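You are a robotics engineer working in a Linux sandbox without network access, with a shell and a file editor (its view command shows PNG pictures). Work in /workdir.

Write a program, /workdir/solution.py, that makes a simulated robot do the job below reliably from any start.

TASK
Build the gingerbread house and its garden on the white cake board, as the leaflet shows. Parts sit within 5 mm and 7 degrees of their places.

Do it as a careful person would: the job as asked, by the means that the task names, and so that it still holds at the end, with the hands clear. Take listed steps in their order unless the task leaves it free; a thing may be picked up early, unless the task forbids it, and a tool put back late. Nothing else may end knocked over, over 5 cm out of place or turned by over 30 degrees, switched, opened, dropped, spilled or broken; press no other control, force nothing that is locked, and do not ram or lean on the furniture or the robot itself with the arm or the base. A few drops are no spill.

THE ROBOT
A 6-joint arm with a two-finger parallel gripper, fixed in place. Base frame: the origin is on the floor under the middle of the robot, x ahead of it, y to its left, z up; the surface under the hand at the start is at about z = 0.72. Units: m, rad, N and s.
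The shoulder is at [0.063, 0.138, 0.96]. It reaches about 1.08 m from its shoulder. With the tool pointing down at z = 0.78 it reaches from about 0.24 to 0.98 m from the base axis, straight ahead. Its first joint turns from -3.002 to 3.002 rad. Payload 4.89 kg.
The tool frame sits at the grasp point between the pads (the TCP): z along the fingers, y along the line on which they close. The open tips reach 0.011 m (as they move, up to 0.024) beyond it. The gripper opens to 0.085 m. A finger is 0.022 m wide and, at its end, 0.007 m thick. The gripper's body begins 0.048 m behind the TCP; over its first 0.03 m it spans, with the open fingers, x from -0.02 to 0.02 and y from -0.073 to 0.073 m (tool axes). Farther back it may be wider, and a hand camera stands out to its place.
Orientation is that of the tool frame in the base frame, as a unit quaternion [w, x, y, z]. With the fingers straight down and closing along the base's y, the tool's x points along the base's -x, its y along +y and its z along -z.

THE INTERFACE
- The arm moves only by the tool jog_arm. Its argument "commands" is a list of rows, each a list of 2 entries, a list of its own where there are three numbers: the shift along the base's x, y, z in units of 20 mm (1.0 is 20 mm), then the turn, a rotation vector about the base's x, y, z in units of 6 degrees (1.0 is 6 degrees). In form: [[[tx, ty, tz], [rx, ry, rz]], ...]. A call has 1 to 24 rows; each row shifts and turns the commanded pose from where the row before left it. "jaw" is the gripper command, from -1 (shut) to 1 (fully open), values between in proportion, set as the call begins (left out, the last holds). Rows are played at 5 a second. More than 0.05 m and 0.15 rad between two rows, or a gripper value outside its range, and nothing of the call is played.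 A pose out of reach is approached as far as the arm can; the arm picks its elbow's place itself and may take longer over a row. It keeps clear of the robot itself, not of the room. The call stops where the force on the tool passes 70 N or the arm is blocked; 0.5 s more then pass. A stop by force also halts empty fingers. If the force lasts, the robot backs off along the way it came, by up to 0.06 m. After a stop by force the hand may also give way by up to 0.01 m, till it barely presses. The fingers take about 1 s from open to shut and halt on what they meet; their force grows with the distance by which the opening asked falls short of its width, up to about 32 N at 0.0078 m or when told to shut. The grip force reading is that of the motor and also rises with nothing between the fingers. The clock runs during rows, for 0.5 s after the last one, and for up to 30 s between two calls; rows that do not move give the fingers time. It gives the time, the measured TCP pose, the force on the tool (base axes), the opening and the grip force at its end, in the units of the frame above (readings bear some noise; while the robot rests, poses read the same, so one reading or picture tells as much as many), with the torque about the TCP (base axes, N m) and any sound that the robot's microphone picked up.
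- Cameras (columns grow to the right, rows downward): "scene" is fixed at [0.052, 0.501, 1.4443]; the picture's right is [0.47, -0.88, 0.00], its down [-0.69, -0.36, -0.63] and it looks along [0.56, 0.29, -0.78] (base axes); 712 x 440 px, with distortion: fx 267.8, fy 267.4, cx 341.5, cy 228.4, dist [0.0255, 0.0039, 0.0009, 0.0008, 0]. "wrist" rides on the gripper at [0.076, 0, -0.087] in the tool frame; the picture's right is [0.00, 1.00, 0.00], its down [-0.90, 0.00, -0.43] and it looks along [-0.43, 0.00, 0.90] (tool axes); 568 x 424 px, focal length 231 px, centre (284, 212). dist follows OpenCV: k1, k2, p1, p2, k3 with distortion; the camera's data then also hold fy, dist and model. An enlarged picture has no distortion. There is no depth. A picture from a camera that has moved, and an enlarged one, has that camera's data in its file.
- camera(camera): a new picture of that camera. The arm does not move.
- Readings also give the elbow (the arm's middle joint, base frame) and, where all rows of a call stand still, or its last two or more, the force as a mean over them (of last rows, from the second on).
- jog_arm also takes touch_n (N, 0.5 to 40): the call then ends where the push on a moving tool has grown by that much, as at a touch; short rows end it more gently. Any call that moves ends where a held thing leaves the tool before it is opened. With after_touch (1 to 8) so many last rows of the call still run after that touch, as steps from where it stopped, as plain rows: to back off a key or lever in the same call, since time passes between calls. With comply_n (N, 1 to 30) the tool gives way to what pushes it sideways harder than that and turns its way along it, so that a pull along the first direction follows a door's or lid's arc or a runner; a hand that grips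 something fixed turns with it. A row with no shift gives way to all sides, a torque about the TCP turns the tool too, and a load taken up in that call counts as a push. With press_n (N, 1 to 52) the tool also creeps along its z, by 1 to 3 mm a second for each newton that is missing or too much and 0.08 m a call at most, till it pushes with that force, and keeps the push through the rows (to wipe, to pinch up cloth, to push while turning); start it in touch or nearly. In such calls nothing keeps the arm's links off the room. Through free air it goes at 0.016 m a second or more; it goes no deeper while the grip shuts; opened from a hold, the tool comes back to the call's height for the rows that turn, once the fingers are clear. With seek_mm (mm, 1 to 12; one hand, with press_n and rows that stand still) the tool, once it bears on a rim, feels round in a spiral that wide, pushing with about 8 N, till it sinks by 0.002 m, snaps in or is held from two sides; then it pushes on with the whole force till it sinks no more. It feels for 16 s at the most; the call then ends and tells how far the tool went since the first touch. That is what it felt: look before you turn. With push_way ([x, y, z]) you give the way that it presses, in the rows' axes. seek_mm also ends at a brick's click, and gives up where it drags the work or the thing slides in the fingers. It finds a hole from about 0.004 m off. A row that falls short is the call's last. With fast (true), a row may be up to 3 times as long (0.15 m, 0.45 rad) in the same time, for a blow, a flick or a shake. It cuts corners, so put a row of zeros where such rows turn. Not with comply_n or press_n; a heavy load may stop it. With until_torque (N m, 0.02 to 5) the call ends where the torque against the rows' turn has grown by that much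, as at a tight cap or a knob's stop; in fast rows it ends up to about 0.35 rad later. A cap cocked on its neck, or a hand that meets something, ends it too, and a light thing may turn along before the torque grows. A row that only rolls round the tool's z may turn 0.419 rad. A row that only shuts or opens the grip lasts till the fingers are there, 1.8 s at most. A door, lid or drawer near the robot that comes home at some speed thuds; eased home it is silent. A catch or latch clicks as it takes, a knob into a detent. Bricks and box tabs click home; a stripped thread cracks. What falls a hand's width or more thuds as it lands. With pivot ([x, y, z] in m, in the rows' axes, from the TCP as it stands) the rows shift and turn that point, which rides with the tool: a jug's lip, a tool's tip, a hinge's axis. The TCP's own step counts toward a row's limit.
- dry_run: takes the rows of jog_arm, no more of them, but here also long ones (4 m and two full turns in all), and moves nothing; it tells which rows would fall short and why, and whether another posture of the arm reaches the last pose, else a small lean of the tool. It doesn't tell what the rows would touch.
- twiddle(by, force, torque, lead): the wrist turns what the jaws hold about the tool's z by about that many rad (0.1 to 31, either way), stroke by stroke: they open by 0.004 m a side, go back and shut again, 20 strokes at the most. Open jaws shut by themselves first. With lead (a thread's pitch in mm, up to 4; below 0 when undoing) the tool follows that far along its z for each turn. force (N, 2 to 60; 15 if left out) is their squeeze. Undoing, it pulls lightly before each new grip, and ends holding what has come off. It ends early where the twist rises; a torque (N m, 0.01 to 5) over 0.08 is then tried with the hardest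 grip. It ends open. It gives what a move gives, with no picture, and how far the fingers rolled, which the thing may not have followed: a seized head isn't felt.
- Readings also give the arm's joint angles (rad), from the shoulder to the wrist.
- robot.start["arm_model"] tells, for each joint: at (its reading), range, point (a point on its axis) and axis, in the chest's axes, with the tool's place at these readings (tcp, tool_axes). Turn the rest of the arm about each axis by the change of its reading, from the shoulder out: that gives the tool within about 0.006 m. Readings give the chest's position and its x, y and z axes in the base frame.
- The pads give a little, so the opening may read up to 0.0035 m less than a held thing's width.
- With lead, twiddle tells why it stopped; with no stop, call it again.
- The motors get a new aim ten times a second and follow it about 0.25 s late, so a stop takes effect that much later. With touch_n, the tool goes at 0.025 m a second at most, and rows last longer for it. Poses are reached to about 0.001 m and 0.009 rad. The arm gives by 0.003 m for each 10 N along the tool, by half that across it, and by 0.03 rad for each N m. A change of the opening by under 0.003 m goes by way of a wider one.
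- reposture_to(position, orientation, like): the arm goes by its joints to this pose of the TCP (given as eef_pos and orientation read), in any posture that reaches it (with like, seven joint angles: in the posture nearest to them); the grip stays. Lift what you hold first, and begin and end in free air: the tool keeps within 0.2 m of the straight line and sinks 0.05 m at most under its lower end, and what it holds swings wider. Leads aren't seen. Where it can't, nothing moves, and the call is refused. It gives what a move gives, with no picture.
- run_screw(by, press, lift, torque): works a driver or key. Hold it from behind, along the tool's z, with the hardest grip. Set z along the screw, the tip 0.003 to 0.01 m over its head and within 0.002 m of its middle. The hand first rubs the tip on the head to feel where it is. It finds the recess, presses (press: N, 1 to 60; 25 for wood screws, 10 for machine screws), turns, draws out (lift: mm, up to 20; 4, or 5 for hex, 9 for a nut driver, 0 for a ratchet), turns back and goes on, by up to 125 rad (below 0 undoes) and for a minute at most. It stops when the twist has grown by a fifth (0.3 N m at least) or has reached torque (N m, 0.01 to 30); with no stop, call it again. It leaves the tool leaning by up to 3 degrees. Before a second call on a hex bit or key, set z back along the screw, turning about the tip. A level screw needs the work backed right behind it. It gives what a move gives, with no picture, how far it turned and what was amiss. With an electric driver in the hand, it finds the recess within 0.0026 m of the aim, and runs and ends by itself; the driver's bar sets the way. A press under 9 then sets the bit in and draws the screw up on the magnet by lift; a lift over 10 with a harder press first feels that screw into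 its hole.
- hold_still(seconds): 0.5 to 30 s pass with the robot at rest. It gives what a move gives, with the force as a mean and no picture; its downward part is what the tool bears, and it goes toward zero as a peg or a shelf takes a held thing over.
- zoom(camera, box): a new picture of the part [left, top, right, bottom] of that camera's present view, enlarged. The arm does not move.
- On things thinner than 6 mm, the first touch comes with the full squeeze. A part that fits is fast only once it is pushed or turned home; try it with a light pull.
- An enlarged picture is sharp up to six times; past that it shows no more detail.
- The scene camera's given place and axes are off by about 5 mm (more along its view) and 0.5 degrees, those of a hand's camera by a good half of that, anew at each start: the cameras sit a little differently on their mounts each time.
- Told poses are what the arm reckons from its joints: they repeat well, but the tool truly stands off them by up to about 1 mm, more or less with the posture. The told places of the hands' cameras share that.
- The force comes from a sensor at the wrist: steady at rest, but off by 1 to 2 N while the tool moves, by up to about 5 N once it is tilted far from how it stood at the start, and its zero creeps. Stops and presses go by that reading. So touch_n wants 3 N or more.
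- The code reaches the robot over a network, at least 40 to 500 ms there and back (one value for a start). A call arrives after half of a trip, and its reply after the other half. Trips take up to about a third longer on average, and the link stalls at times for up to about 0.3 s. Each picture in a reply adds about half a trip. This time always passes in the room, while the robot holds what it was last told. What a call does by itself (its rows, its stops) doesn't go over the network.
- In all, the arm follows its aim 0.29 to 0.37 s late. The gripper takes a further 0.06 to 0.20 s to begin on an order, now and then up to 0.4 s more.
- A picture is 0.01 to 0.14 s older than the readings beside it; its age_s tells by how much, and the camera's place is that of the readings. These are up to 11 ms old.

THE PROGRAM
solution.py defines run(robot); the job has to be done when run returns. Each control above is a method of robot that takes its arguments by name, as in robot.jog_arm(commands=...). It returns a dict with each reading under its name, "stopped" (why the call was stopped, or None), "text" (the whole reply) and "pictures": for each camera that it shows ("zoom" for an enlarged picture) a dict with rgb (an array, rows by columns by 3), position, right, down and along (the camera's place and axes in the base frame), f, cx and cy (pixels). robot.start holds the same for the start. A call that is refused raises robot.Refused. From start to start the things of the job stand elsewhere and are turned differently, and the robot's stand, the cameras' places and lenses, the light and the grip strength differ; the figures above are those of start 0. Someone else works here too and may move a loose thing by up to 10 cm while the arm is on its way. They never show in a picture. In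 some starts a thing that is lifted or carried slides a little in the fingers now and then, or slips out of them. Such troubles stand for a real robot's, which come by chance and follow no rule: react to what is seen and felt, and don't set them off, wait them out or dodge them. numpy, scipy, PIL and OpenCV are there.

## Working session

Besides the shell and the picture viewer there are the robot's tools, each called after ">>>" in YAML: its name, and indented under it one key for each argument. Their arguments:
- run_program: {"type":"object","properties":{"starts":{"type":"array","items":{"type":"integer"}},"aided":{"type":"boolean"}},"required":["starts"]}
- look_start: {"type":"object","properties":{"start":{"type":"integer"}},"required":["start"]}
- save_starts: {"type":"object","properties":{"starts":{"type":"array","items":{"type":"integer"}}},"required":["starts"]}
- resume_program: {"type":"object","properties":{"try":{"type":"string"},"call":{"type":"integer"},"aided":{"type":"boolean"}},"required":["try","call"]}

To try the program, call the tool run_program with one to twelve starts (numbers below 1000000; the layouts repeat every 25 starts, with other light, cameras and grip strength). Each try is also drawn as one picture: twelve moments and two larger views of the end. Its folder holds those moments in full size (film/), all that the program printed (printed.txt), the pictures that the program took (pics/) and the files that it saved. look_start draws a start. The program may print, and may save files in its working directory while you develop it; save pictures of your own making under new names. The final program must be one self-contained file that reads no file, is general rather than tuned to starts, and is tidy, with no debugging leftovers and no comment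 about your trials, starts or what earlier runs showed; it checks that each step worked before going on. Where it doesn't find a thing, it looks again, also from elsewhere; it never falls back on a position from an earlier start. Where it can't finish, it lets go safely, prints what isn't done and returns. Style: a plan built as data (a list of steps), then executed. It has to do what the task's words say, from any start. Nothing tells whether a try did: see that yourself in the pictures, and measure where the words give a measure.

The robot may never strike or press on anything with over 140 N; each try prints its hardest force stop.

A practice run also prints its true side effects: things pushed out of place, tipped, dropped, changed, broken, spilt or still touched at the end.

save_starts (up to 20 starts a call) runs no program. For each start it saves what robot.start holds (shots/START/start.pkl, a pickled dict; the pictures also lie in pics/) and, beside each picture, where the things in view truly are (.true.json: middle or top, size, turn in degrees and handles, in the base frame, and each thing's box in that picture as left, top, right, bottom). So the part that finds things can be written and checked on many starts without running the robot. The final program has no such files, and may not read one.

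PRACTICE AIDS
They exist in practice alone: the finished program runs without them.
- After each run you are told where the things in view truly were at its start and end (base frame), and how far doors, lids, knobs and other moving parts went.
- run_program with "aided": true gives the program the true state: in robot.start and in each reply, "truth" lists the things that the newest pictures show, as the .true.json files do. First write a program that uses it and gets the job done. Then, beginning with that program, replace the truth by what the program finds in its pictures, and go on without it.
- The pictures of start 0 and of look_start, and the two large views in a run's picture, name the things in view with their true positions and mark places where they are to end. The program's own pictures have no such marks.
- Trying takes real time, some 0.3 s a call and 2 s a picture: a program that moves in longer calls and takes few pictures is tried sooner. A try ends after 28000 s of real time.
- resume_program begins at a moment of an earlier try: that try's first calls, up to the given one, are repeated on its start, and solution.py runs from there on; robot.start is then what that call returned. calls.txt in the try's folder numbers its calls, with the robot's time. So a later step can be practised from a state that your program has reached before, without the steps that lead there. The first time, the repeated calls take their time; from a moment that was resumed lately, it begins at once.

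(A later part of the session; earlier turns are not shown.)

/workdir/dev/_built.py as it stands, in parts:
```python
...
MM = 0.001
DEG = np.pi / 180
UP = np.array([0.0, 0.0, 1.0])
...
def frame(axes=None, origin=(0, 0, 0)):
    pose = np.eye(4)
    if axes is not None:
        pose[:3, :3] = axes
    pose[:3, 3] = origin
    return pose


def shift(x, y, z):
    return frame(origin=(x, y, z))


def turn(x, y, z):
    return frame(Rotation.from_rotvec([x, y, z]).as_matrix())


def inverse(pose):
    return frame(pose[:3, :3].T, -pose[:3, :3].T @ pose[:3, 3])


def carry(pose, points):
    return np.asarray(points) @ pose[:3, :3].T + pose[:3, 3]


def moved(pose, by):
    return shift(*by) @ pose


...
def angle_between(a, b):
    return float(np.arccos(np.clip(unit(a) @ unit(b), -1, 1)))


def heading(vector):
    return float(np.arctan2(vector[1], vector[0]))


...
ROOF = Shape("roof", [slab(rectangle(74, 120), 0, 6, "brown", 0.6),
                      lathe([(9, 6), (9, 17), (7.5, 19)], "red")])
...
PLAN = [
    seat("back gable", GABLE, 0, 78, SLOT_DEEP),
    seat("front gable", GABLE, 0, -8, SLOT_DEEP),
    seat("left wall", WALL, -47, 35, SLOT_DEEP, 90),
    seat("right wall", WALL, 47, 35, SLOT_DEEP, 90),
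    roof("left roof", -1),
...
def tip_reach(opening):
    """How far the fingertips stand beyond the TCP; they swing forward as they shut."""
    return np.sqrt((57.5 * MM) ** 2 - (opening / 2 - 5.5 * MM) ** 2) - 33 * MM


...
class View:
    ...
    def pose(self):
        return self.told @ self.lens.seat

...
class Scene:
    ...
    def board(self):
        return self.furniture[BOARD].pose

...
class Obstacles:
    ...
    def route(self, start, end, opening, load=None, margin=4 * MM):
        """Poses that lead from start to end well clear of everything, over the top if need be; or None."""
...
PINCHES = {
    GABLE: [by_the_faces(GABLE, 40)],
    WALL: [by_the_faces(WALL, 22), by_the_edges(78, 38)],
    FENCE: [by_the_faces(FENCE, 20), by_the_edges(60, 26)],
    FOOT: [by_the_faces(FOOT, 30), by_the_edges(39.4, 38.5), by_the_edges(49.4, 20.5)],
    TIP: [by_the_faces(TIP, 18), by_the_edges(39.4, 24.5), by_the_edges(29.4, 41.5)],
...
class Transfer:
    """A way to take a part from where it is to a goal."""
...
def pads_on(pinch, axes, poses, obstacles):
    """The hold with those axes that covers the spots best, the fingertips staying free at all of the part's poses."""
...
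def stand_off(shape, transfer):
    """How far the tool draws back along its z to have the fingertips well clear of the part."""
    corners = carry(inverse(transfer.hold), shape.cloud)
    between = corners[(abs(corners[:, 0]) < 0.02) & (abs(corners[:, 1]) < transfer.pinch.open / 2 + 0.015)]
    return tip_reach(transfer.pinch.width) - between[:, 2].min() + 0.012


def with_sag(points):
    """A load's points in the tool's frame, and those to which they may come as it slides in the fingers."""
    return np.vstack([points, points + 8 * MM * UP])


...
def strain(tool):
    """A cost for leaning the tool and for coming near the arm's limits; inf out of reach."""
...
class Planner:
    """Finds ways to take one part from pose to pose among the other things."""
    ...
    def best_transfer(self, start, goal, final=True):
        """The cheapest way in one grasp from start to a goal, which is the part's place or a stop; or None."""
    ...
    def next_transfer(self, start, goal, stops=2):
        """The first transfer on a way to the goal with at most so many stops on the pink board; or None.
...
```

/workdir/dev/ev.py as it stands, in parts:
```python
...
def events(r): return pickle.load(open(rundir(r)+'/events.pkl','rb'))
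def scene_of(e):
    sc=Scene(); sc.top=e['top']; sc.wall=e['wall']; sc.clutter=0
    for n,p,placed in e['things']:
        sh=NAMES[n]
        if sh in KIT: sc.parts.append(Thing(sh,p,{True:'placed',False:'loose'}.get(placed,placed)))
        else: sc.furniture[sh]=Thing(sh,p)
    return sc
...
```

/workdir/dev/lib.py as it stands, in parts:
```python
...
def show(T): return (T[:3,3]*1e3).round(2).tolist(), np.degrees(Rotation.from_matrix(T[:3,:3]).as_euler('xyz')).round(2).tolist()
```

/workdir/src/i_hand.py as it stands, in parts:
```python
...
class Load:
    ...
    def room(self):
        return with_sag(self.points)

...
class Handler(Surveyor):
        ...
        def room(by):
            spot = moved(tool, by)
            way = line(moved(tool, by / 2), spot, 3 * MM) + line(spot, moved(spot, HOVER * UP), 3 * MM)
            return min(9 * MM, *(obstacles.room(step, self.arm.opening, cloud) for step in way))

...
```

```bash
cd /workdir; cat src/e_scene.py; cat dev/spy.py; cat dev/lib.py
```

```text
# ---------------------------------------------------------------- what stands on the table

TABLE_TOP = 0.72


@dataclass(eq=False)
class Thing:
    shape: Shape
    pose: np.ndarray
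    state: str = "loose"    # or "placed", "broken"

    @property
    def middle(self):
        return carry(self.pose, self.shape.body)

    @property
    def corners(self):
        return carry(self.pose, self.shape.corners)

    @property
    def upright(self):
        return self.pose[2, 2] > 0.9

    @property
    def standing(self):
        """Whether it is a biscuit on its edge."""
        return self.shape.flat and self.upright

    def gaps_to(self, other):
        return cKDTree(carry(other.pose, other.shape.cloud)).query(carry(self.pose, self.shape.sketch))[0]


def slab_gaps(thing, points):
    """How far points are from the box round a thing's first solid."""
    corners = thing.shape.solids[0].points
    beyond = abs(carry(inverse(thing.pose), points) - thing.shape.body) - np.ptp(corners, axis=0) / 2
    return np.linalg.norm(np.maximum(beyond, 0), axis=-1) + np.minimum(beyond.max(-1), 0)


class Scene:
    """The table's height, the wall at its end, the boards and the leaflet (furniture), and the parts.

    Things that have not been found yet may stand up to clutter above the table.
    """

    def __init__(self):
        self.top, self.clutter, self.wall, self.furniture, self.parts = TABLE_TOP, LEAFLET.high, None, {}, []

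    @property
    def board(self):
        return self.furniture[BOARD].pose

    @property
    def table(self):
        """A pose on the table under the cake board, with x along the row of boards and y away from the robot."""
        ahead = heading(self.board[:3, 3] - AXIS)
        if MAT in self.furniture:
            ahead += wrapped(4 * (heading(self.furniture[MAT].pose[:3, 1]) - ahead)) / 4
        return shift(*self.board[:2, 3], self.top) @ turn(0, 0, ahead - np.pi / 2)

    def missing(self, shape):
        return KIT[shape] - sum(part.shape is shape for part in self.parts)

    def loose(self, shape):
        return [part for part in self.parts if part.shape is shape and part.state == "loose"]

    def admits(self, thing):
        """Whether such a part is missing, and no other is known to be where it is."""
        return self.missing(thing.shape) and all((thing.gaps_to(part) < 4 * MM).mean() < 0.25 for part in self.parts)

    def add(self, thing):
        """Notes a part; a smaller one that was thought to be there was only a piece of it."""
        self.parts = [part for part in self.parts
                      if part.state != "loose" or (part.gaps_to(thing) < 4 * MM).mean() < 0.5]
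        self.parts.append(thing)

    def move_board(self, pose):
        for part in self.parts:
            if part.state == "placed":
                part.pose = pose @ inverse(self.board) @ part.pose
        self.furniture[BOARD] = Thing(BOARD, pose)

    def ground(self, points):
        """The height above the table of the surface under each point."""
        heights = np.zeros(np.shape(points)[:-1])
        for shape, thing in self.furniture.items():
            if shape is not LEAFLET:
                size = np.ptp(shape.solids[0].points, axis=0)
                over = (abs(carry(inverse(thing.pose), points)[..., :2]) < size[:2] / 2).all(-1)
                heights = np.where(over, size[2], heights)
        return heights

    def hidden(self, view, but=None):
        """A mask of what the hand, the leaflet and the known parts cover; for one part, of what may mask it."""
        front, alike, margin = view.blank(), view.blank(), np.ones((5, 5), np.uint8)
        for thing in (thing for thing in self.parts if thing is not but):
            outline = view.silhouette(thing.shape.solids, thing.pose)
            front |= outline & in_front(view, thing, but) if but and outline.any() else outline
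            if but and thing.shape.colour == but.shape.colour:
                alike |= outline
        mask = cv2.dilate(front, margin) * COVERED | cv2.dilate(alike, margin) * ALIKE | view.hand
        leaflet = self.furniture.get(LEAFLET)
        if leaflet and not (but and carry(inverse(leaflet.pose), but.middle)[1] < 0):
            mask |= view.silhouette(LEAFLET.solids, leaflet.pose)
        return mask


def in_front(view, thing, other):
    """A mask that holds the pixels at which a thing is nearer to the camera than another."""
    own, others = (carry(inverse(view.pose) @ each.pose, each.shape.cloud) for each in (thing, other))
    pixels, mask = view.pixels(own), view.blank()
    beside = cKDTree(view.pixels(others)).query(pixels, 8)[1]
    radius = int(2.5 * MM * view.scale(thing.middle)) + 1
    for pixel in np.clip(pixels[own[:, 2] < others[beside, 2].min(1) + 2 * MM], -4000, 4000).astype(int):
        cv2.circle(mask, tuple(pixel), radius, 1, -1)
    return mask


class Obstacles:
    """Measures how much room the robot has among the things of a scene."""

    def __init__(self, scene, but=None):
        self.scene = scene
        clouds = [carry(part.pose, part.shape.cloud) for part in scene.parts if part is not but]
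        clouds += [carry(thing.pose, cloud) for thing in scene.furniture.values() for cloud in thing.shape.clouds[1:]]
        self.tree = cKDTree(np.vstack(clouds + [np.zeros((1, 3))]))

    def gaps(self, points, limit=0.1):
        gaps = self.tree.query(points, distance_upper_bound=limit)[0]
        gaps = np.minimum(gaps, points[:, 2] - self.scene.top)
        for thing in self.scene.furniture.values():
            gaps = np.minimum(gaps, slab_gaps(thing, points) - (8 * MM if thing.shape is LEAFLET else 0))
        if self.scene.wall is not None:
            gaps = np.minimum(gaps, -carry(inverse(self.scene.wall), points)[:, 0] - 5 * MM)
        return gaps

    def masked(self, thing, eye):
        """How much of a thing other things hide from an eye, from 0 to 1."""
        points = carry(thing.pose, thing.shape.sketch[:24])
        points = points[self.gaps(points, 0.01) > 3 * MM]
        rays = points[:, None] + unit(eye - points)[:, None] * np.arange(0.005, 0.15, 0.004)[:, None]
        blocked = (self.gaps(rays.reshape(-1, 3), 0.01) < 2.5 * MM).reshape(rays.shape[:2]).any(1)
        return blocked.sum() / max(len(points), 1)

    def room(self, tool, opening, load=None, floor=0.0):
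        """The least gap round the robot at a pose, with a load (points in the tool's frame); -1 out of reach.

        All that is lower than floor above the table counts as taken.
        """
        joints = joints_for(tool)
        if joints is None:
            return -1.0
        hand, chain = hand_balls(round(opening, 3)), skeleton(joints)[1]
        if load is not None:
            hand = np.vstack([hand, np.c_[load, np.zeros(len(load))]])
        centres, small = carry(tool, hand[:, :3]), hand[:, 3] < 15 * MM
        forearm = np.linspace(chain[1], chain[2], 9)
        links = np.vstack([forearm, np.linspace(chain[2], chain[3], 4), np.linspace(chain[3], chain[4], 3)])
        itself = np.linalg.norm(centres[~small, None] - forearm, axis=2).min(1) - hand[~small, 3] - 0.045
        column = np.linalg.norm(np.vstack([centres, chain[3:]])[:, :2] - AXIS[:2], axis=1) - 0.2
        return min((self.gaps(centres[small], 0.04) - hand[small, 3]).min(), itself.min(), column.min(),
                   (self.gaps(centres[~small]) - hand[~small, 3]).min(), self.gaps(links).min() - 0.06,
                   (centres[:, 2] - hand[:, 3]).min() - self.scene.top - max(floor, self.scene.clutter))

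    def clear(self, poses, opening, load=None, margin=0.0, floor=0.0):
        return all(self.room(pose, opening, load, floor) > margin for pose in poses[::5] + poses)

    def lift_to_clear(self, shape, pose):
        """How far a part has to be raised from a pose to stand free of everything."""
        points = carry(pose, shape.cloud)
        lifts = np.arange(0.15, -MM, -MM)
        return next((lift for lift in lifts if self.gaps(points + lift * UP, 0.01).min() < 1.5 * MM), 0.0)

    def climb(self, pose, height, opening, load, margin):
        """A pose at that height with a free, straight way to this one: right above it, else a little aside; or None."""
        margin, slant = min(self.room(pose, opening, load) - 2 * MM, margin), max(height - pose[2, 3], 0) / 4
        asides = [slant * level(heading(-pose[:3, 2]) + k * 45 * DEG) for k in (0, 1, -1, 2, -2, 3, -3, 4) if slant]
        tops = (raised(moved(pose, by), height) for by in [np.zeros(3)] + asides)
        return next((top for top in tops if self.clear(line(pose, top, 0.01), opening, load, margin)), None)

    def route(self, start, end, opening, load=None, margin=4 * MM):
        """Poses that lead from start to end well clear of everything, over the top if need be; or None."""
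        low = min(self.room(start, opening, load), self.room(end, opening, load), 0.014) - 2 * MM
        near = np.linalg.norm(step_between(start, end) / slack_of(130, 40)) < 1
        if near and low > 4 * MM and self.clear(line(start, end, 0.01), opening, load, low):
            return line(start, end, 0.025)
        for height in self.scene.top + np.arange(0.12, 0.42, 0.03):
            up, over = (self.climb(pose, height, opening, load, margin) for pose in (start, end))
            if up is None or over is None:
                return None
            if self.clear(sweep(up, over, 0.015, 0.08), opening, load, 3 * margin, 0.07):
                return line(start, up, 0.025) + sweep(up, over) + line(over, end, 0.025)
        return None


def raised(pose, height):
    """The pose lifted to a height, and drawn in as far as the arm's reach then demands."""
    if pose[2, 3] >= height:
        return pose
    inward = -level(heading(pose[:3, 3] - AXIS))
    options = [moved(pose, (height - pose[2, 3]) * UP + 0.02 * k * inward) for k in range(12)]
    return next((option for option in options if joints_for(option) is not None), options[0])


# ================================================================ SPY (development only)
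import pickle, time, traceback, warnings
warnings.filterwarnings('ignore',message='Gimbal')
T0=time.time()
class Abort(Exception): pass
LOG=open('log.txt','w'); EVENTS=[]; STATE=dict(pic=0,calls=0,b=None)
def log(*a):
    print(*a,file=LOG); LOG.flush()
def r3(v,k=1e3,n=1): return (np.asarray(v)*k).round(n).tolist()
def shw(T): return r3(T[:3,3]), np.degrees(Rotation.from_matrix(T[:3,:3]).as_euler('xyz')).round(1).tolist()
def dif(a,b,at=(0,0,0)):
    return r3(carry(b,at)-carry(a,at),1e3,2), np.degrees(step_between(a,b)[3:]).round(1).tolist()
def wrap(owner,name):
    def deco(f):
        old=getattr(owner,name) if isinstance(owner,type) else owner[name]
        def new(*a,**k): return f(old,*a,**k)
        if isinstance(owner,type): setattr(owner,name,new)
        else: owner[name]=new
        return new
    return deco
def snapshot(b):
    sc=b.scene; ld=getattr(b,'load',None)
    return dict(things=[(t.shape.name,t.pose.copy(),t.state) for t in list(sc.furniture.values())+sc.parts],wall=sc.wall,top=sc.top,
                seat=b.arm.lens.seat,mount=b.arm.lens.mount,white=b.arm.lens.white,calls=STATE['calls'],pic=STATE['pic'],aim=b.arm.aim,
                load=ld and (ld.shape.name,PINCHES[ld.shape].index(ld.pinch),ld.pose,ld.source))
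def event(kind,**k):
    EVENTS.append(dict(kind=kind,**snapshot(STATE['b']),**k))
def dump(): pickle.dump(EVENTS,open('events.pkl','wb'))
@wrap(Surveyor,'__init__')
def _(old,self,robot):
    STATE['b']=self; old(self,robot)
@wrap(Arm,'note')
def _(old,self,reply):
    old(self,reply)
    if reply is not self.robot.start: STATE['calls']+=1
    if STATE['calls']>1300 or time.time()-T0>6000: raise Abort('cap')
    for l in reply['text'].split('\n'):
        if 'heard' in l: log('      !!',l)
@wrap(Arm,'follow')
def _(old,self,poses,**o):
    r=old(self,poses,**o)
    if r and 'as much as was asked' not in r or r and o.get('touch_n')==5 or ('jaw' in o and o['jaw'] not in (1,-1) and self.squeeze>1): log('      c%d t%.0f follow'%(STATE['calls'],self.reply['clock']),len(poses),{k:(round((v+1)*42.5,1) if k=='jaw' else v) for k,v in o.items()},'z %.1f'%(self.pose[2,3]*1e3),'F',self.force.round(1).tolist(),'open %.1f sq %.1f'%(self.opening*1e3,self.squeeze),(r or '')[:90])
    return r
@wrap(Arm,'picture')
def _(old,self,*a,**k):
    v=old(self,*a,**k); STATE['pic']+=1; STATE['calls']+=1; v.index=STATE['pic']; v.call=STATE['calls']; v.opening=self.opening
    return v
def vinfo(views): return [(v.call,v.opening) for v in views]
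@wrap(Surveyor,'survey')
def _(old,self):
    t=time.process_time()
    try: old(self)
    finally:
        sc=self.scene; log('SURVEY done c%d t%.0f cpu %.0f'%(STATE['calls'],self.arm.reply['clock'],time.process_time()-t),'seat',r3(offset(np.eye(4),self.arm.lens.seat)),'white',self.arm.lens.white.round(2),'missing',[s.name for s in KIT if sc.missing(s)],'wall',sc.wall is not None and shw(sc.wall))
        for t in list(sc.furniture.values())+sc.parts: log('    ',t.shape.name,r3(t.middle),shw(t.pose)[1])
        event('survey'); dump()
@wrap(Surveyor,'search_round')
def _(old,self,point,radius):
    n=len(self.scene.parts); r=old(self,point,radius)
    log('   search_round c%d'%STATE['calls'],r3(point,1e3,0),round(radius,2),'found',[(p.shape.name,r3(p.middle,1e3,0)) for p in self.scene.parts[n:]],'leads',len(r)); return r
@wrap(Surveyor,'sight')
def _(old,self,thing,*a,**k):
    STATE['sighted']=old(self,thing,*a,**k); return STATE['sighted']
@wrap(globals(),'refit')
def _(old,scene,thing,views,slack,reaches,hidden=None,guesses=()):
    f=old(scene,thing,views,slack,reaches,hidden,guesses); m=f.merit
    if hidden is None or thing.state=='placed':
        log('   refit c%d'%views[0].call,thing.shape.name,'merit %.2f fill %.2f n %d/%d'%(m,f.fill,f.count,f.sought),'moved',*dif(thing.pose,f.pose,thing.shape.body))
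        event('refit',name=thing.shape.name,views=vinfo(views),prior=thing.pose,fitted=f.pose,slack=slack,reaches=reaches)
    return f
@wrap(Planner,'next_transfer')
def _(old,self,start,goal,stops=2):
    t=time.process_time(); tr=old(self,start,goal,stops); thing=Thing(self.shape,start)
    if stops==2:
        if tr:
            a,b=thing.pose@tr.hold,tr.goal@tr.hold
            log('   plan cpu %.1f'%(time.process_time()-t),'from',r3(thing.middle,1e3,0),'up %.2f'%thing.pose[2,2],'lean %.0f>%.0f cost %.2f'%(angle_between(a[:3,2],-UP)/DEG,angle_between(b[:3,2],-UP)/DEG,tr.cost),'hold',*shw(tr.hold),'PARK' if np.linalg.norm(tr.goal[:3,3]-goal[:3,3])>MM else '')
        else: log('   plan NONE cpu %.1f'%(time.process_time()-t)); event('noplan',name=thing.shape.name,prior=thing.pose,goal=goal)
    return tr
@wrap(globals(),'fit_held')
def _(old,*a,**k):
    f=old(*a,**k); STATE['fit']=f; return f
@wrap(globals(),'fit_board')
def _(old,*a,**k):
    f=old(*a,**k); STATE['fitb']=f; return f
@wrap(Handler,'steer')
def _(old,self,pose,ways,point=(0,0,0)):
    c=STATE['calls']; r=old(self,pose,ways,point)
    log('   steer c%d n %d'%(STATE['calls'],STATE['calls']-c),'miss',r3(np.vstack([self.ways,UP])@(carry(self.held.pose,point)-carry(pose,point)),1e3,2),'yaw %.2f'%(step_between(pose,self.held.pose)[5]/DEG),'F',self.arm.force.round(1).tolist(),'' if r else 'TOUCHED'); return r
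@wrap(Handler,'lower')
def _(old,self,pose,*a,**k):
    r=old(self,pose,*a,**k); g=STATE.get('goal')
    if g is not None and not (a and a[0]>3*MM): log('   lower c%d'%STATE['calls'],'TOUCH' if r else 'free','at',r3(np.vstack([self.ways,UP])@(self.held.pose[:3,3]-g[:3,3])),'F',self.arm.force.round(1).tolist(),'sq %.1f'%self.arm.squeeze)
    return r
@wrap(Handler,'tuck_in')
def _(old,self,goal,lift):
    STATE['goal']=goal; r=old(self,goal,lift); log('   TUCK',bool(r),'h %.1f'%(self.height_over(goal)*1e3),'F',self.arm.force.round(1).tolist()); STATE['goal']=None; return r
@wrap(Handler,'feel_in')
def _(old,self,goal,*a):
    STATE['goal']=goal; r=old(self,goal,*a); log('   FEEL',bool(r),'h %.1f'%(self.height_over(goal)*1e3)); STATE['goal']=None; return r
@wrap(Handler,'put_back')
def _(old,self):
    log('   PUTBACK c%d'%STATE['calls']); return old(self)
@wrap(Handler,'sight_load')
def _(old,self,*a,**k):
    ld=self.load; before=ld.pose; v=old(self,*a,**k); f=STATE['fit']; T=self.arm.pose
    log('   load c%d share %.2f n %d'%(v.call,f.share,f.count),'grip pt',r3(carry(ld.pose,ld.pinch.spots.mean(0))-carry(before,ld.pinch.spots.mean(0)),1e3,2),'turn(tool)',np.degrees(step_between(before,ld.pose)[3:]).round(1).tolist(),'foot(world)',dif(T@before,T@ld.pose)[0])
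    event('load',name=ld.shape.name,views=vinfo([v]),prior=T@before,fitted=T@ld.pose)
    return v
@wrap(Builder,'track_board')
def _(old,self,view,*a,**k):
    before=self.scene.board; r=old(self,view,*a,**k); f=STATE['fitb']
    log('   board c%d share %.2f n %d'%(view.call,f.share,f.count),*dif(before,self.scene.board),r)
    event('board',views=vinfo([view]),prior=before,fitted=self.scene.board)
    return r
@wrap(Handler,'release')
def _(old,self,*a,**k):
    st=STATE.get('step'); now=self.arm.pose@self.load.pose
    return old(self,*a,**k)
@wrap(Builder,'check')
def _(old,self,step,thing,*a,**k):
    r=old(self,step,thing,*a,**k); f=STATE['sighted'][0]; d,an=error_of(thing.shape,f.pose,self.goal_of(step))
    log('   CHECK',step.name,r,'%.1f mm %.1f deg'%(d*1e3,an/DEG),'merit %.2f'%f.merit,*shw(inverse(self.scene.board)@f.pose)); return r
@wrap(Builder,'attempt')
def _(old,self,step,*a,**k):
    STATE['step']=step
    log('STEP',step.name,'c%d t%.0f real %.0f'%(STATE['calls'],self.arm.reply['clock'],time.time()-T0)); event('attempt',step=step.name); dump()
    try: return old(self,step,*a,**k)
    except (Trouble,self.arm.robot.Refused) as e:
        log('   TROUBLE',type(e).__name__,e); raise
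@wrap(Builder,'build')
def _(old,self,step):
    why=old(self,step)
    if why:
        log('FAILED',step.name,why); STATE['fails']=STATE.get('fails',0)+1
        if STATE['fails']>2: raise Abort(step.name+': '+why)
    return why
@wrap(globals(),'run')
def _(old,robot):
    t=time.time()
    try: old(robot)
    except Abort as e: log('ABORT',e); print('ABORT',e)
    except Exception:
        log(traceback.format_exc()); print(traceback.format_exc()[-400:])
    finally:
        log('END c%d t%.0f real %.0f'%(STATE['calls'],STATE['b'].arm.reply['clock'],time.time()-t)); event('end'); dump()
@wrap(Builder,'look_over')
def _(old,self):
    log('LOOK OVER c%d'%STATE['calls']); return old(self)
import glob,sys,os
sys.path.insert(0,'/workdir/dev')
_src=''.join(open(p).read() for p in sorted(glob.glob('/workdir/src/*.py')))
if not os.path.exists('/workdir/dev/_built.py') or open('/workdir/dev/_built.py').read()!=_src:
    open('/tmp/_b%d.py'%os.getpid(),'w').write(_src); import shutil; shutil.copy('/tmp/_b%d.py'%os.getpid(),'/workdir/dev/_b%d.tmp'%os.getpid()); os.replace('/workdir/dev/_b%d.tmp'%os.getpid(),'/workdir/dev/_built.py')
from _built import *
import vis,json,time
def overlay(view,marks_or_none,pose,solids=None,gain=1.4,z=2):
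    im=cv2.resize(np.clip(view.rgb[:,:,::-1]*gain,0,255).astype(np.uint8),None,fx=z,fy=z,interpolation=cv2.INTER_LINEAR)
    for c in cv2.findContours(view.hand,cv2.RETR_LIST,cv2.CHAIN_APPROX_NONE)[0]: cv2.polylines(im,[c*z],True,(255,128,0),1)
    for m in marks_or_none:
        u=view.project(carry(pose,m.points)); e=m.errors(pose)
        for p,w,ee in zip(u,m.weights,e):
            cv2.circle(im,(int(p[0]*z),int(p[1]*z)),1,(0,255,0) if w>0 and abs(ee)<1.2 else (0,255,255) if w>0 else (0,0,255),-1)
    return im
def show(T): return (T[:3,3]*1e3).round(2).tolist(), np.degrees(Rotation.from_matrix(T[:3,:3]).as_euler('xyz')).round(2).tolist()
```

```bash
cd /workdir; ls -d runs/*start614 runs/*start39 runs/*start664 runs/*start689 2>/dev/null; grep -A22 SURVEY runs/*start614/log.txt | cut -c1-220 | tail -24; cat dev/ev.py | head -40; cat dev/only.py; cat dev/garden.py
```

```text
runs/014_start39
runs/028_start614
SURVEY done c32 t42 cpu 14 seat [-2.1, 0.0, 1.2, 1.1, 0.1, 3.4] white [-0.12  0.09] missing [] wall ([870.2, 3.8, 720.0], [0.0, 0.0, -45.3])
     cake board [471.7, 471.2, 729.0] [0.0, 0.0, -41.0]
     leaflet [703.3, 602.1, 853.4] [-26.0, 0.0, -39.1]
     pink board [652.8, 216.3, 724.4] [0.0, 0.0, -44.3]
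     cream board [247.8, 670.7, 724.4] [-0.0, 0.0, -43.3]
     wall [259.5, 596.9, 758.9] [-0.0, -0.0, -43.5]
     wall [172.5, 679.1, 758.9] [0.1, -0.1, -43.0]
     gable [285.1, 780.1, 780.7] [0.2, -0.0, -43.4]
     orange gumdrop [857.0, 318.9, 730.6] [0.3, 0.0, -44.4]
     purple gumdrop [831.3, 152.5, 730.7] [-0.1, 0.1, -44.3]
     tree tip [716.2, 299.8, 766.7] [-0.1, 0.0, 134.9]
     yellow gumdrop [665.2, 233.1, 738.8] [0.5, -0.2, -44.3]
     red gumdrop [409.3, 320.7, 729.1] [0.0, 0.1, -44.3]
     tree foot [386.5, 683.5, 762.2] [0.1, 0.1, -40.9]
     fence [211.1, 552.4, 751.0] [0.0, -0.0, -43.5]
     fence [131.1, 627.9, 750.9] [0.0, -0.1, -43.4]
     tree tip [657.5, 356.9, 766.6] [-0.1, 0.1, 134.0]
     lollipop [677.8, 202.6, 740.7] [-85.7, -9.0, 8.4]
     roof [583.7, 262.2, 731.4] [0.1, 0.1, -31.8]
     tree foot [335.3, 628.8, 762.2] [0.0, -0.0, -42.1]
     chimney [1041.9, 235.2, 739.9] [-0.1, -0.6, 44.5]
     lollipop [587.0, 110.0, 740.7] [-54.1, -54.6, 29.7]
     gable [233.7, 725.5, 780.8] [0.1, -0.0, -43.3]
"""ev.py RUN call [call...] : overlays of the fits at those calls"""
from lib import *
import pickle,sys,glob
from PIL import Image
NAMES={s.name:s for s in list(KIT)+[BOARD,RACK,MAT,LEAFLET]}
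def rundir(r): return r if os.path.isdir(r) else sorted(glob.glob(f'/workdir/runs/{r}' if '_' in r else f'/workdir/runs/*_start{r}'))[-1]
def events(r): return pickle.load(open(rundir(r)+'/events.pkl','rb'))
def scene_of(e):
    sc=Scene(); sc.top=e['top']; sc.wall=e['wall']; sc.clutter=0
    for n,p,placed in e['things']:
        sh=NAMES[n]
        if sh in KIT: sc.parts.append(Thing(sh,p,{True:'placed',False:'loose'}.get(placed,placed)))
        else: sc.furniture[sh]=Thing(sh,p)
    return sc
def lens_of(e):
    l=Lens(); l.seat,l.mount,l.white=e['seat'],e['mount'],e['white']; return l
@lru_cache(None)
def picfiles(d):
    calls=[int(l.split()[0]) for l in open(d+'/calls.txt') if l.split()[-1] in ('zoom','camera')]
    files=sorted((f for f in glob.glob(d+'/pics/*.png') if not os.path.basename(f).startswith('000_')),key=lambda f:int(os.path.basename(f).split('_')[0]))
    if len(calls)!=len(files): print('pictures',len(files),'calls',len(calls))
    return dict(zip(calls,files))
def view_of(r,call,lens,opening=0.085):
    p=picfiles(rundir(r))[call]; d=json.load(open(p[:-4]+'.json'))
    d['rgb']=np.array(Image.open(p).convert('RGB')); v=View(d,lens,opening); v.call=call; return v
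def nearest(E,call): 
    return min(E,key=lambda e:abs(e['calls']-call))
def outline(im,v,shape,pose,col,z=1):
    eye=carry(inverse(pose),v.pose[:3,3])
    for s in shape.solids:
        a,b=s.rim(eye)
        for p,q in zip(v.project(carry(pose,a)),v.project(carry(pose,b))):
            cv2.line(im,tuple(np.clip(p*z*8,-3e4,3e4).astype(int)),tuple(np.clip(q*z*8,-3e4,3e4).astype(int)),col,1,cv2.LINE_AA,3)
def bright(v): return float(np.clip(150/np.percentile(v.rgb.mean(2),75),1,3))
def picture(r,call,E=None,z=1):
    E=E or events(r); es=[e for e in E if any(c==call for c,_ in e.get('views',[]))]
    e=es[0] if es else nearest(E,call); op=dict(e.get('views',[])).get(call,0.085)
    v=view_of(r,call,lens_of(e),op); sc=scene_of(e); marks=[]; pose=np.eye(4)
    if es and 'name' in e:
        sh=NAMES[e['name']]; pose=e['fitted']; th=next((t for t in sc.parts if np.allclose(t.pose,e['prior'])),None)

PLAN[:] = [s for s in PLAN if s.shape in (FENCE, FOOT)]

PLAN[:] = [s for s in PLAN if s.shape not in (GABLE, WALL, ROOF, CHIMNEY)]
```

```bash
cd /workdir; cat src/i_hand.py
```

```text
# ---------------------------------------------------------------- taking and setting down

ALONG, ACROSS, BOTH = np.array([1, 0]), np.array([0, 1]), np.array([1, 1])      # level ways, as the pads lie
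IN_PLANE = np.array([1, 0, 1, 0, 1, 0])     # the shifts and the turn that keep to the plane of the pads
FEELERS = np.array([(1, 0), (-1, 0), (0, 1), (0, -1), (2, 0), (-2, 0), (1, 1), (-1, -1), (1, -1), (-1, 1),
                    (0, 2), (0, -2)])


@dataclass
class Load:
    """What the hand holds."""
    shape: Shape
    pinch: Pinch
    pose: np.ndarray        # in the tool's frame
    source: np.ndarray      # where it was taken from
    grasp: np.ndarray       # the tool's pose there

    @property
    def points(self):
        return carry(self.pose, self.shape.sketch)

    @property
    def room(self):
        return with_sag(self.points)

    @property
    def stood(self):
        """Whether it is a biscuit that was taken as it stood on its edge."""
        return Thing(self.shape, self.source).standing


def free_ways(shape, height):
    """The ways in which a part that has landed so high may be off; a tree tip has two ledges that tell."""
    if shape is TIP and 0.015 < height < 0.04:
        return ALONG if height > 26.5 * MM else ACROSS
    return BOTH


class Handler(Surveyor):
    """Takes parts and sets them down."""

    def __init__(self, robot):
        super().__init__(robot)
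        self.load = None

    @property
    def held(self):
        return Thing(self.load.shape, self.arm.pose @ self.load.pose)

    @property
    def ways(self):
        """The level directions along the pads, towards the camera, and across them."""
        across = unit(self.arm.aim[:3, 1] * (1, 1, 0))
        return np.array([np.cross(UP, across), across])

    def tool_for(self, pose):
        return pose @ inverse(self.load.pose)

    def holds(self, pinch):
        return self.arm.squeeze > 1.2 and self.arm.opening > pinch.width - 3.5 * MM

    def take(self, thing, transfer):
        arm, scene, pinch = self.arm, self.scene, transfer.pinch
        back = shift(0, 0, -stand_off(thing.shape, transfer))
        arm.ready(pinch.open)
        self.travel(thing.pose @ transfer.hold @ back)
        view = arm.picture(np.vstack([thing.corners, disc(thing.middle, 0.025)]))
        turns = (2, 0.2, 2) if thing.standing else (1, 1, 2)
        found = refit(scene, thing, [view], slack_of((1.5, 2, 0.4), turns), (4, 3, 1.5, 0.6))
        if found.merit < 0.25 and found.share < 0.5:
            raise Trouble("its part was not under the hand")
        thing.pose = nearest_spin(thing.shape, found.pose, thing.pose)
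        grasp = thing.pose @ transfer.hold
        arm.follow([grasp @ back])
        if arm.go(grasp, 4 * MM, touch_n=5):
            if np.linalg.norm(step_between(arm.pose, grasp)[:3]) > 2.5 * MM:
                arm.go(grasp @ back, 0.01)
                raise Trouble("the fingers met something")
            arm.follow([moved(arm.aim, 0.7 * MM * UP)])
        arm.grip(pinch.shut)
        if arm.crash or not self.holds(pinch) or arm.opening > pinch.width + 3 * MM:
            thing.state = "broken" if arm.crash else "loose"
            arm.grip(pinch.open)
            arm.go(grasp @ back, 0.01)
            raise Trouble("the fingers did not get hold of its part")
        hold = nudged(transfer.hold, offset(grasp, arm.pose) * IN_PLANE)      # the pads centre the part
        scene.parts.remove(thing)
        self.load = Load(thing.shape, pinch, inverse(hold), thing.pose, arm.pose)
        lift = Obstacles(scene).lift_to_clear(thing.shape, thing.pose)
        if arm.go(moved(arm.aim, (lift + HOVER) * UP), 5 * MM):
            raise Trouble(arm.stopped)

    def sight_load(self, goal, radius, doubt):
        """A picture of the load and of so much round its goal; mends the load's pose in the hand."""
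        arm, load = self.arm, self.load
        if not self.holds(load.pinch):
            raise Trouble("its part slipped out of the fingers")
        view = arm.picture(np.vstack([self.held.corners, disc(goal[:3, 3], radius)]), 1.12)
        found = fit_held(self.scene, self.held, load.pinch, view, doubt)
        if found.good(0.35, 8):
            load.pose = inverse(arm.pose) @ found.pose
        return view

    def hidden(self, view, but=None):
        """The scene's mask, with the load."""
        mask = self.scene.hidden(view, but)
        if self.load:
            outline = view.silhouette(self.load.shape.solids, view.tool @ self.load.pose)
            mask |= cv2.dilate(outline, np.ones((7, 7), np.uint8))
        return {view: mask}

    def vantage(self, pose):
        """A shift from a pose of the load that bares what is under it to the camera, if there is room for one."""
        tool, obstacles = self.tool_for(pose), Obstacles(self.scene)
        cloud = carry(self.load.pose, self.load.shape.cloud)
        along, across = unit(tool[:3, :2].T * (1, 1, 0))

        def room(by):
            spot = moved(tool, by)
            way = line(moved(tool, by / 2), spot, 3 * MM) + line(spot, moved(spot, HOVER * UP), 3 * MM)
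            return min(9 * MM, *(obstacles.room(step, self.arm.opening, cloud) for step in way))

        best = max((toward * along + aside * across for toward in (0.012, 0) for aside in (0.013, -0.013)), key=room)
        return best * (room(best) > 3.5 * MM)

    def lower(self, pose, stride=1.2 * MM, touch_n=3):
        """Moves the load gently to a pose and rests there; returns whether it touched something on the way."""
        tool = self.tool_for(pose)
        stopped = self.arm.follow(line(self.arm.aim, tool, stride, 0.02) + [tool] * 2, touch_n=touch_n)
        if not self.holds(self.load.pinch):
            raise Trouble("its part slipped out of the fingers")
        return bool(stopped)

    def steer(self, pose, ways, point=(0, 0, 0)):
        """Brings the load to a pose, and a point of it exactly so in those ways; returns False at a touch.

        The joints stick on small moves, so each correction comes with a run-up.
        """
        if self.lower(pose, 4 * MM, 4):
            return False
        arm, axes = self.arm, np.vstack([self.ways * ways[:, None], UP])
        for _ in range(4):
            miss = axes @ (carry(pose, point) - carry(self.held.pose, point))
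            if (abs(miss) < np.array([0.3, 0.3, 0.7]) * MM).all():
                break
            mended = moved(arm.aim, 0.8 * miss @ axes)
            arm.follow([moved(mended, 3 * MM * axes.sum(0))] + [mended] * 3)
            arm.aim = self.tool_for(pose)
        return True

    def height_over(self, goal):
        return self.held.pose[2, 3] - goal[2, 3]

    def tuck_in(self, goal, lift):
        """Leads a long biscuit into its slot: one corner first, slid to the slot's end, and then the other."""
        arm, half, obstacles = self.arm, self.load.shape.half_base, Obstacles(self.scene)

        def corner(end, along, height, tilt):
            raised = goal @ shift(end * along * MM, 0, (SLOT_DEEP + height) * MM)
            return pivoted(raised, (end * half, 0, 0), turn(0, end * tilt * DEG, 0))

        tilt, depth = (5, 2.8) if self.load.shape is FENCE else (3, 2)
        end = max((1, -1), key=lambda end: obstacles.room(self.tool_for(corner(end, 1.2, -depth, tilt)), arm.opening))
        if lift > 2 * SLOT_DEEP * MM:       # a wall's shoulders are first led between the gables in the same way
            top = lift / MM - SLOT_DEEP
            stages = [(-4, top - 3, 7), (-0.2, top - 3, 7), (1.5, top - 5, 0), (0, top - 12, 0), (0, 4, 0)]
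            if (not self.steer(corner(end, -4, top + 3, 7), BOTH, (end * half, 0, 0))
                    or any(self.lower(corner(end, *stage), 1.7 * MM) for stage in stages)):
                return False
        if not self.steer(corner(end, -1.2, 2, tilt), BOTH, (end * half, 0, 0)):
            return False
        arm.follow([arm.aim] * 4)
        free = arm.force[2]
        if self.lower(corner(end, -1.2, -depth, tilt), 0.8 * MM) or arm.force[2] > free + 1.8:
            return False
        way = [arm.aim] + [self.tool_for(corner(end, *stage))
                           for stage in ((0.9, -depth, tilt), (0.9, -depth, 0), (0.9, -4, 0), (0, -4, 0))]
        arm.follow([pose for a, b in zip(way, way[1:]) for pose in line(a, b, MM, 0.012)] + way[-1:] * 2)
        return arm.force[2] < free + 4 and self.lower(moved(goal, -3 * MM * UP)) and self.height_over(goal) < 3 * MM

    def feel_in(self, goal, lift, socket):
        """Lowers the load to its goal; where it lands on a rim, it is raised, set a little aside and tried again."""
        shape = self.load.shape
        spots, ways, hover, ledge = [np.zeros(3)], BOTH, lift + MM, np.inf
        while spots:
            spot = spots.pop(0)
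            if not self.steer(moved(goal, spot + hover * UP), ways * bool(socket)):
                return False
            touched = (self.lower(moved(goal, spot + (hover - 5.5 * MM) * UP), 0.6 * MM)
                       or self.lower(moved(goal, spot - 5 * MM * UP)))
            height = self.height_over(goal)
            if height < np.clip(socket / 2, (4.5 if shape is CHIMNEY else 3) * MM, 10 * MM):
                return touched or not socket
            if height < ledge - 3 * MM and socket:
                ways, stride = free_ways(shape, height), (0.75 if shape.flat else 1.3) * MM
                spots = [spot + stride * feeler @ self.ways for feeler in FEELERS if (feeler * ways == feeler).all()]
                if height < socket - 3 * MM:        # half in: it is tilted, and each touch tilts it more
                    del spots[4:]
                if shape is LOLLIPOP and abs(height - socket) < 5 * MM:
                    self.slide_along_sight(height - socket)
                    spots.insert(0, spot)
                ledge = self.height_over(goal)
            hover = ledge + 2.5 * MM
            self.arm.go(moved(self.arm.aim, 2.5 * MM * UP))
        return False

    def slide_along_sight(self, lower):
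        """The load's foot was felt to be so much lower than thought: it is farther along the camera's line of sight."""
        pose = self.held.pose
        sight = pose[:3, 3] - carry(self.arm.pose, CAMERA[:3, 3])
        self.load.pose = inverse(self.arm.pose) @ moved(pose, sight * lower / -sight[2])

    def release(self):
        """Opens the fingers and draws them back; returns the thing that was held."""
        arm, load, thing = self.arm, self.load, self.held
        self.scene.parts.append(thing)
        self.load = None
        arm.grip(load.pinch.open)
        back = stand_off(load.shape, Transfer(load.pinch, inverse(load.pose), thing.pose, 0))
        arm.go(arm.aim @ shift(0, 0, -back), 8 * MM)
        return thing

    def place_of_return(self):
        """Where the load comes to with the hand as it stood at the grasp; a biscuit that has turned is set straight."""
        load = self.load
        pose = load.grasp @ load.pose
        straight = nudged(pose, offset(pose, load.source) * IN_PLANE)
        if load.stood and Obstacles(self.scene).room(self.tool_for(straight), load.pinch.open) > 0.5 * MM:
            return straight
        lowest = [carry(each, load.shape.corners)[:, 2].min() for each in (load.source, pose)]
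        return pose if load.shape is LOLLIPOP else moved(pose, (lowest[0] - lowest[1]) * UP)

    def put_back(self):
        """Sets the load down where it was taken."""
        load, place = self.load, self.place_of_return()
        lift = Obstacles(self.scene).lift_to_clear(load.shape, place)
        self.travel(self.tool_for(moved(place, (lift + HOVER) * UP)), load.room)
        self.sight_load(load.source, 0.03, "bumped")
        if not self.feel_in(self.place_of_return(), lift + 3 * MM, RAIL_HIGH * load.stood):
            self.lower(moved(self.held.pose, -0.03 * UP))
        self.release().pose = load.source

    def recover(self):
        """After trouble: gets the hand empty and free."""
        arm = self.arm
        if self.load and not arm.follow([arm.aim]) and self.holds(self.load.pinch):
            with suppress(Trouble):
                self.put_back()
        if self.load and self.holds(self.load.pinch):
            with suppress(Trouble):
                self.lower(moved(self.held.pose, -0.3 * UP), 3 * MM)
        if self.load:
            self.lose(self.release())
```

```bash
cd /workdir/dev; cat > /tmp/w1.py <<'E'
from ev import *
E=events('028_start614')
e=[x for x in E if x['kind']=='attempt' and x['step']=='right roof'][0]
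sc=scene_of(e)
roof=[p for p in sc.parts if p.shape is ROOF and p.state=='loose'][0]
print(show(roof.pose), show(sc.wall))
roof.pose=shift(0.761,0.001,sc.top)@turn(0,0,-171*DEG)
print('knob from wall',carry(inverse(sc.wall),roof.pose[:3,3]),'corners',carry(inverse(sc.wall),roof.corners)[:,0].max())
goal=sc.board@PLAN[5].place
t=time.time(); pl=Planner(sc,roof); tr=pl.next_transfer(roof.pose,goal); print(tr and tr.cost,time.time()-t)
pinch=PINCHES[ROOF][0]; ob=pl.obstacles
rows=[]
for axes in pinch.axes:
    rough = frame(axes[:3, :3], pinch.spots.mean(0) - tip_reach(pinch.width) * axes[:3, 2])
    tool=roof.pose@rough
    if strain(tool)<np.inf:
        hold,c=pads_on(pinch,axes,(roof.pose,),ob)
        tr=Transfer(pinch,hold,roof.pose,0)
        rows.append((pl.room(tr,roof.pose,0.025)*1e3, ob.room(roof.pose@hold,pinch.open)*1e3,c,strain(tool),angle_between(tool[:3,2],-UP)/DEG,heading(carry(inverse(frame(sc.wall[:3,:3])),tool[:3,0]))/DEG, axes,hold))
rows.sort(key=lambda r:-r[0])
for r in rows[:15]: print(np.round(r[:6],1))
print(len(rows))
E
PYTHONPATH=. python3 /tmp/w1.py
```

```text
Traceback (most recent call last):
  File "/tmp/w1.py", line 1, in <module>
    from ev import *
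  File "/workdir/dev/ev.py", line 2, in <module>
    from lib import *
  File "/workdir/dev/lib.py", line 6, in <module>
    from _built import *
  File "/workdir/dev/_built.py", line 12, in <module>
    import cv2
ModuleNotFoundError: No module named 'cv2'
```

```bash
cd /workdir/dev; echo $PYTHONPATH; PYTHONPATH=.:$PYTHONPATH python3 /tmp/w1.py
```

```text
([733.58, 41.41, 721.35], [2.6, 0.5, 9.29]) ([870.19, 3.83, 719.96], [0.0, 0.0, -45.35])
knob from wall [-0.07473134 -0.07965743  0.        ] corners -0.004411414051329832
1.4590286426749521 22.24167799949646
[ 3.1  8.8  0.6  4.2 60.  84.3]
[ 2.9  8.8  0.6  3.6 60.  69.3]
[  2.9   8.6   0.5   0.5  30.  -20.7]
[  2.9   8.6   0.5   0.5  30.  159.3]
[  2.9   8.8   0.6   4.5  60.  -35.7]
[ 2.9  8.6  0.5  1.1 30.  54.3]
[   2.9    8.6    0.5    0.5   30.  -125.7]
[ 2.8  7.9  0.6  4.4 60.  54.3]
[   2.8    8.6    0.5    0.4   30.  -140.7]
[  2.8   8.8   0.6   4.3  60.  -20.7]
[  2.8   8.6   0.5   0.5  30.  -35.7]
[  2.8   8.6   0.5   0.5  30.  144.3]
[  2.8   8.4   0.4   0.8  40.  144.3]
[  2.8   8.4   0.4   0.9  40.  -35.7]
[ 2.800e+00  8.400e+00  3.000e-01  1.000e-01  1.000e+01 -1.257e+02]
287
```

```bash
cd /workdir/dev; cat > /tmp/w2.py <<'E'
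from ev import *
import _built as B
E=events('028_start614')
e=[x for x in E if x['kind']=='attempt' and x['step']=='right roof'][0]
sc=scene_of(e)
roof=[p for p in sc.parts if p.shape is ROOF and p.state=='loose'][0]
roof.pose=shift(0.761,0.001,sc.top)@turn(0,0,-171*DEG)
goal=sc.board@PLAN[5].place
old=Planner.passable
def passable(self,tr,start,lifts):
    t=time.time(); r=old(self,tr,start,lifts)
    pinch, tools = tr.pinch, [pose @ tr.hold for pose in (start, tr.goal)]
    back = shift(0, 0, -stand_off(self.shape, tr))
    load = with_sag(carry(inverse(tr.hold), self.shape.sketch))
    a,b=(moved(tool, lift * UP) for tool, lift in zip(tools, lifts))
    ob=self.obstacles
    print('  passable',bool(r),'%.1fs'%(time.time()-t),'cost %.2f'%tr.cost,'lean %.0f'%(angle_between(tools[0][:3,2],-UP)/DEG),'rooms',np.round([ob.room(p,pinch.width,load)*1e3 for p in (a,b)],1),'carry',bool(ob.route(a,b,pinch.width,load)),'come',bool(ob.route(*(tool @ back for tool in tools), pinch.open)))
    return r
Planner.passable=passable
w0=sc.wall
for d in (0,3):
    sc.wall=w0@shift(-d*MM,0,0); print('wall',d)
    t=time.time(); pl=Planner(sc,roof); tr=pl.best_transfer(roof.pose,goal); print(tr and tr.cost,time.time()-t)
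E
PYTHONPATH=.:$PYTHONPATH python3 /tmp/w2.py; grep -n "def sweep" -A22 ../src/*.py | cut -d- -f3- | head -60;  grep -n "^def line" -A12 ../src/*.py
```

```text
wall 0
  passable False 0.4s cost 0.90 lean 20 rooms [-2.2  9.7] carry False come True
  passable False 0.4s cost 0.87 lean 20 rooms [-2.7  9.7] carry False come True
  passable False 0.4s cost 0.96 lean 20 rooms [-1.6  9.7] carry False come True
  passable False 0.4s cost 0.92 lean 10 rooms [-1.4  9.3] carry False come True
  passable False 0.4s cost 1.30 lean 20 rooms [-0.9  9.7] carry False come True
  passable False 0.4s cost 1.13 lean 30 rooms [-2.9 10.6] carry False come True
  passable False 0.4s cost 0.97 lean 10 rooms [-1.7  9.3] carry False come True
  passable False 0.4s cost 1.03 lean 20 rooms [-3.1  9.7] carry False come True
  passable False 0.4s cost 1.21 lean 10 rooms [-1.1  9.3] carry False come True
  passable False 0.4s cost 1.17 lean 30 rooms [-3.7 10.5] carry False come True
  passable False 0.4s cost 1.21 lean 30 rooms [-2.  10.5] carry False come True
  passable False 0.4s cost 1.41 lean 10 rooms [-0.7  9.3] carry False come True
  passable False 0.4s cost 1.03 lean 10 rooms [-1.9  9.3] carry False come True
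  passable False 0.4s cost 1.11 lean 10 rooms [-2.   9.3] carry False come True
  passable False 0.4s cost 1.69 lean 10 rooms [-0.6  9.4] carry False come False
  passable False 0.4s cost 1.16 lean 20 rooms [-3.3  9.7] carry False come True
  passable False 0.5s cost 1.55 lean 30 rooms [-1.  10.5] carry False come True
  passable False 0.4s cost 1.32 lean 30 rooms [-4.2 10.4] carry False come True
  passable False 0.4s cost 1.46 lean 20 rooms [-1.   9.7] carry False come True
  passable False 0.5s cost 1.78 lean 10 rooms [-0.6  9.4] carry False come False
  passable False 0.5s cost 1.58 lean 10 rooms [-0.8  9.4] carry False come True
  passable False 0.5s cost 1.23 lean 10 rooms [-2.   9.4] carry False come True
  passable False 0.4s cost 1.41 lean 10 rooms [-1.2  9.4] carry False come True
  passable False 0.4s cost 1.41 lean 0 rooms [-0.6  9.3] carry False come True
  passable False 0.4s cost 1.24 lean 0 rooms [-0.6  9.3] carry False come True
  passable False 0.4s cost 1.25 lean 0 rooms [-0.6  9.3] carry False come True
  passable False 0.4s cost 1.46 lean 0 rooms [-0.6  9.3] carry False come True
  passable False 0.4s cost 1.46 lean 0 rooms [-0.6  9.3] carry False come True
  passable False 0.4s cost 1.46 lean 0 rooms [-0.6  9.3] carry False come True
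  passable False 0.3s cost 1.25 lean 0 rooms [-0.6  9.3] carry False come True
  passable False 0.4s cost 1.34 lean 40 rooms [-3.6 11.5] carry False come True
  passable False 0.4s cost 1.29 lean 20 rooms [-1.7  9.7] carry False come True
  passable False 0.4s cost 1.28 lean 10 rooms [-1.5  9.4] carry False come True
  passable False 0.4s cost 1.33 lean 20 rooms [-1.6  9.7] carry False come True
  passable False 0.4s cost 1.26 lean 0 rooms [-0.6  9.3] carry False come True
  passable False 0.4s cost 1.42 lean 0 rooms [-0.6  9.3] carry False come True
  passable False 0.4s cost 1.26 lean 0 rooms [-0.6  9.3] carry False come True
  passable False 0.4s cost 1.43 lean 0 rooms [-0.6  9.3] carry False come True
  passable False 0.4s cost 1.43 lean 0 rooms [-0.6  9.3] carry False come True
None 38.639387130737305
wall 3
  passable False 0.4s cost 0.90 lean 20 rooms [-5.2  9.7] carry False come True
  passable False 0.4s cost 0.87 lean 20 rooms [-5.7  9.7] carry False come True
  passable False 0.4s cost 1.05 lean 20 rooms [-4.6  9.7] carry False come True
  passable False 0.4s cost 0.96 lean 10 rooms [-4.4  9.3] carry False come True
  passable False 0.4s cost 1.45 lean 20 rooms [-3.9  9.7] carry False come True
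  passable False 0.4s cost 1.13 lean 30 rooms [-5.9 10.6] carry False come True
  passable False 0.4s cost 0.97 lean 10 rooms [-4.7  9.3] carry False come True
  passable False 0.4s cost 1.03 lean 20 rooms [-6.1  9.7] carry False come True
  passable False 0.4s cost 1.30 lean 10 rooms [-4.1  9.3] carry False come True
  passable False 0.4s cost 1.17 lean 30 rooms [-6.7 10.5] carry False come True
  passable False 0.4s cost 1.21 lean 30 rooms [-5.  10.5] carry False come True
  passable False 0.4s cost 3.20 lean 10 rooms [-3.7  9.3] carry False come False
  passable False 0.4s cost 1.03 lean 10 rooms [-4.9  9.3] carry False come True
  passable False 0.4s cost 1.11 lean 10 rooms [-5.   9.3] carry False come True
  passable False 0.4s cost 1.16 lean 20 rooms [-6.3  9.7] carry False come True
  passable False 0.4s cost 1.64 lean 30 rooms [-4.  10.5] carry False come True
  passable False 0.4s cost 1.32 lean 30 rooms [-7.2 10.4] carry False come True
  passable False 0.4s cost 1.55 lean 20 rooms [-4.   9.7] carry False come True
  passable False 0.4s cost 1.81 lean 10 rooms [-3.8  9.4] carry False come True
  passable False 0.4s cost 1.23 lean 10 rooms [-5.   9.4] carry False come True
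  passable False 0.4s cost 1.50 lean 10 rooms [-4.2  9.4] carry False come True
  passable False 0.4s cost 1.65 lean 0 rooms [-3.6  9.3] carry False come False
  passable False 0.4s cost 1.33 lean 0 rooms [-3.6  9.3] carry False come True
  passable False 0.4s cost 1.34 lean 0 rooms [-3.6  9.3] carry False come True
  passable False 0.4s cost 1.34 lean 0 rooms [-3.6  9.3] carry False come True
  passable False 0.4s cost 1.34 lean 40 rooms [-6.6 11.5] carry False come True
  passable False 0.4s cost 1.30 lean 20 rooms [-4.7  9.7] carry False come True
  passable False 0.4s cost 1.28 lean 10 rooms [-4.5  9.4] carry False come True
  passable False 0.4s cost 1.42 lean 20 rooms [-4.6  9.7] carry False come True
  passable False 0.4s cost 1.35 lean 0 rooms [-3.6  9.3] carry False come True
  passable False 0.4s cost 1.51 lean 0 rooms [-3.6  9.3] carry False come True
  passable False 0.4s cost 1.35 lean 0 rooms [-3.6  9.3] carry False come True
  passable False 0.4s cost 1.52 lean 0 rooms [-3.6  9.3] carry False come True
  passable False 0.4s cost 1.52 lean 0 rooms [-3.6  9.3] carry False come True
  passable False 0.4s cost 1.36 lean 0 rooms [-3.6  9.3] carry False come True
  passable False 0.4s cost 1.36 lean 0 rooms [-3.6  9.3] carry False come True
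  passable False 0.4s cost 1.33 lean 20 rooms [-6.3  9.7] carry False come True
  passable False 0.4s cost 1.39 lean 0 rooms [-3.6  9.3] carry False come True
  passable False 0.4s cost 1.38 lean 0 rooms [-3.6  9.3] carry False come True
  passable False 0.4s cost 1.52 lean 30 rooms [-7.5 10.3] carry False come True
None 40.430246353149414
../src/d_arm.py:21:def sweep(start, end, stride=0.04, twist=0.12):
    """Poses on the way that turns all joints evenly, the start left out."""
    first, last = joints_for(start), joints_for(end)
    if first is None or last is None:
        return line(start, end, stride, twist)
    count = len(line(start, end, stride, twist))
    while True:
        poses = [skeleton(joints)[0] for joints in np.linspace(first, last, count + 1)]
        steps = np.array([step_between(a, b) for a, b in zip(poses, poses[1:])])
        over = (np.linalg.norm(steps.reshape(-1, 2, 3), axis=2) / (stride, twist)).max()
        if over <= 1:
            return poses[1:]
        count = int(count * over) + 1


class Arm:
    """The robot, with the pose that it was last told to take (aim) and its last readings."""

    def __init__(self, robot):
        self.robot, self.lens = robot, Lens()
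        self.note(robot.start)
        self.aim = self.pose

../src/d_arm.py:14:def line(start, end, stride=0.04, twist=0.12):
../src/d_arm.py-15-    """Poses on the straight way, the start left out."""
../src/d_arm.py-16-    step = step_between(start, end)
../src/d_arm.py-17-    count = int(max(np.linalg.norm(step[:3]) / stride, np.linalg.norm(step[3:]) / twist) * 0.999) + 1
../src/d_arm.py-18-    return [stepped(start, step * k / count) for k in range(1, count + 1)]
../src/d_arm.py-19-
../src/d_arm.py-20-
../src/d_arm.py-21-def sweep(start, end, stride=0.04, twist=0.12):
../src/d_arm.py-22-    """Poses on the way that turns all joints evenly, the start left out."""
../src/d_arm.py-23-    first, last = joints_for(start), joints_for(end)
../src/d_arm.py-24-    if first is None or last is None:
../src/d_arm.py-25-        return line(start, end, stride, twist)
../src/d_arm.py-26-    count = len(line(start, end, stride, twist))
```

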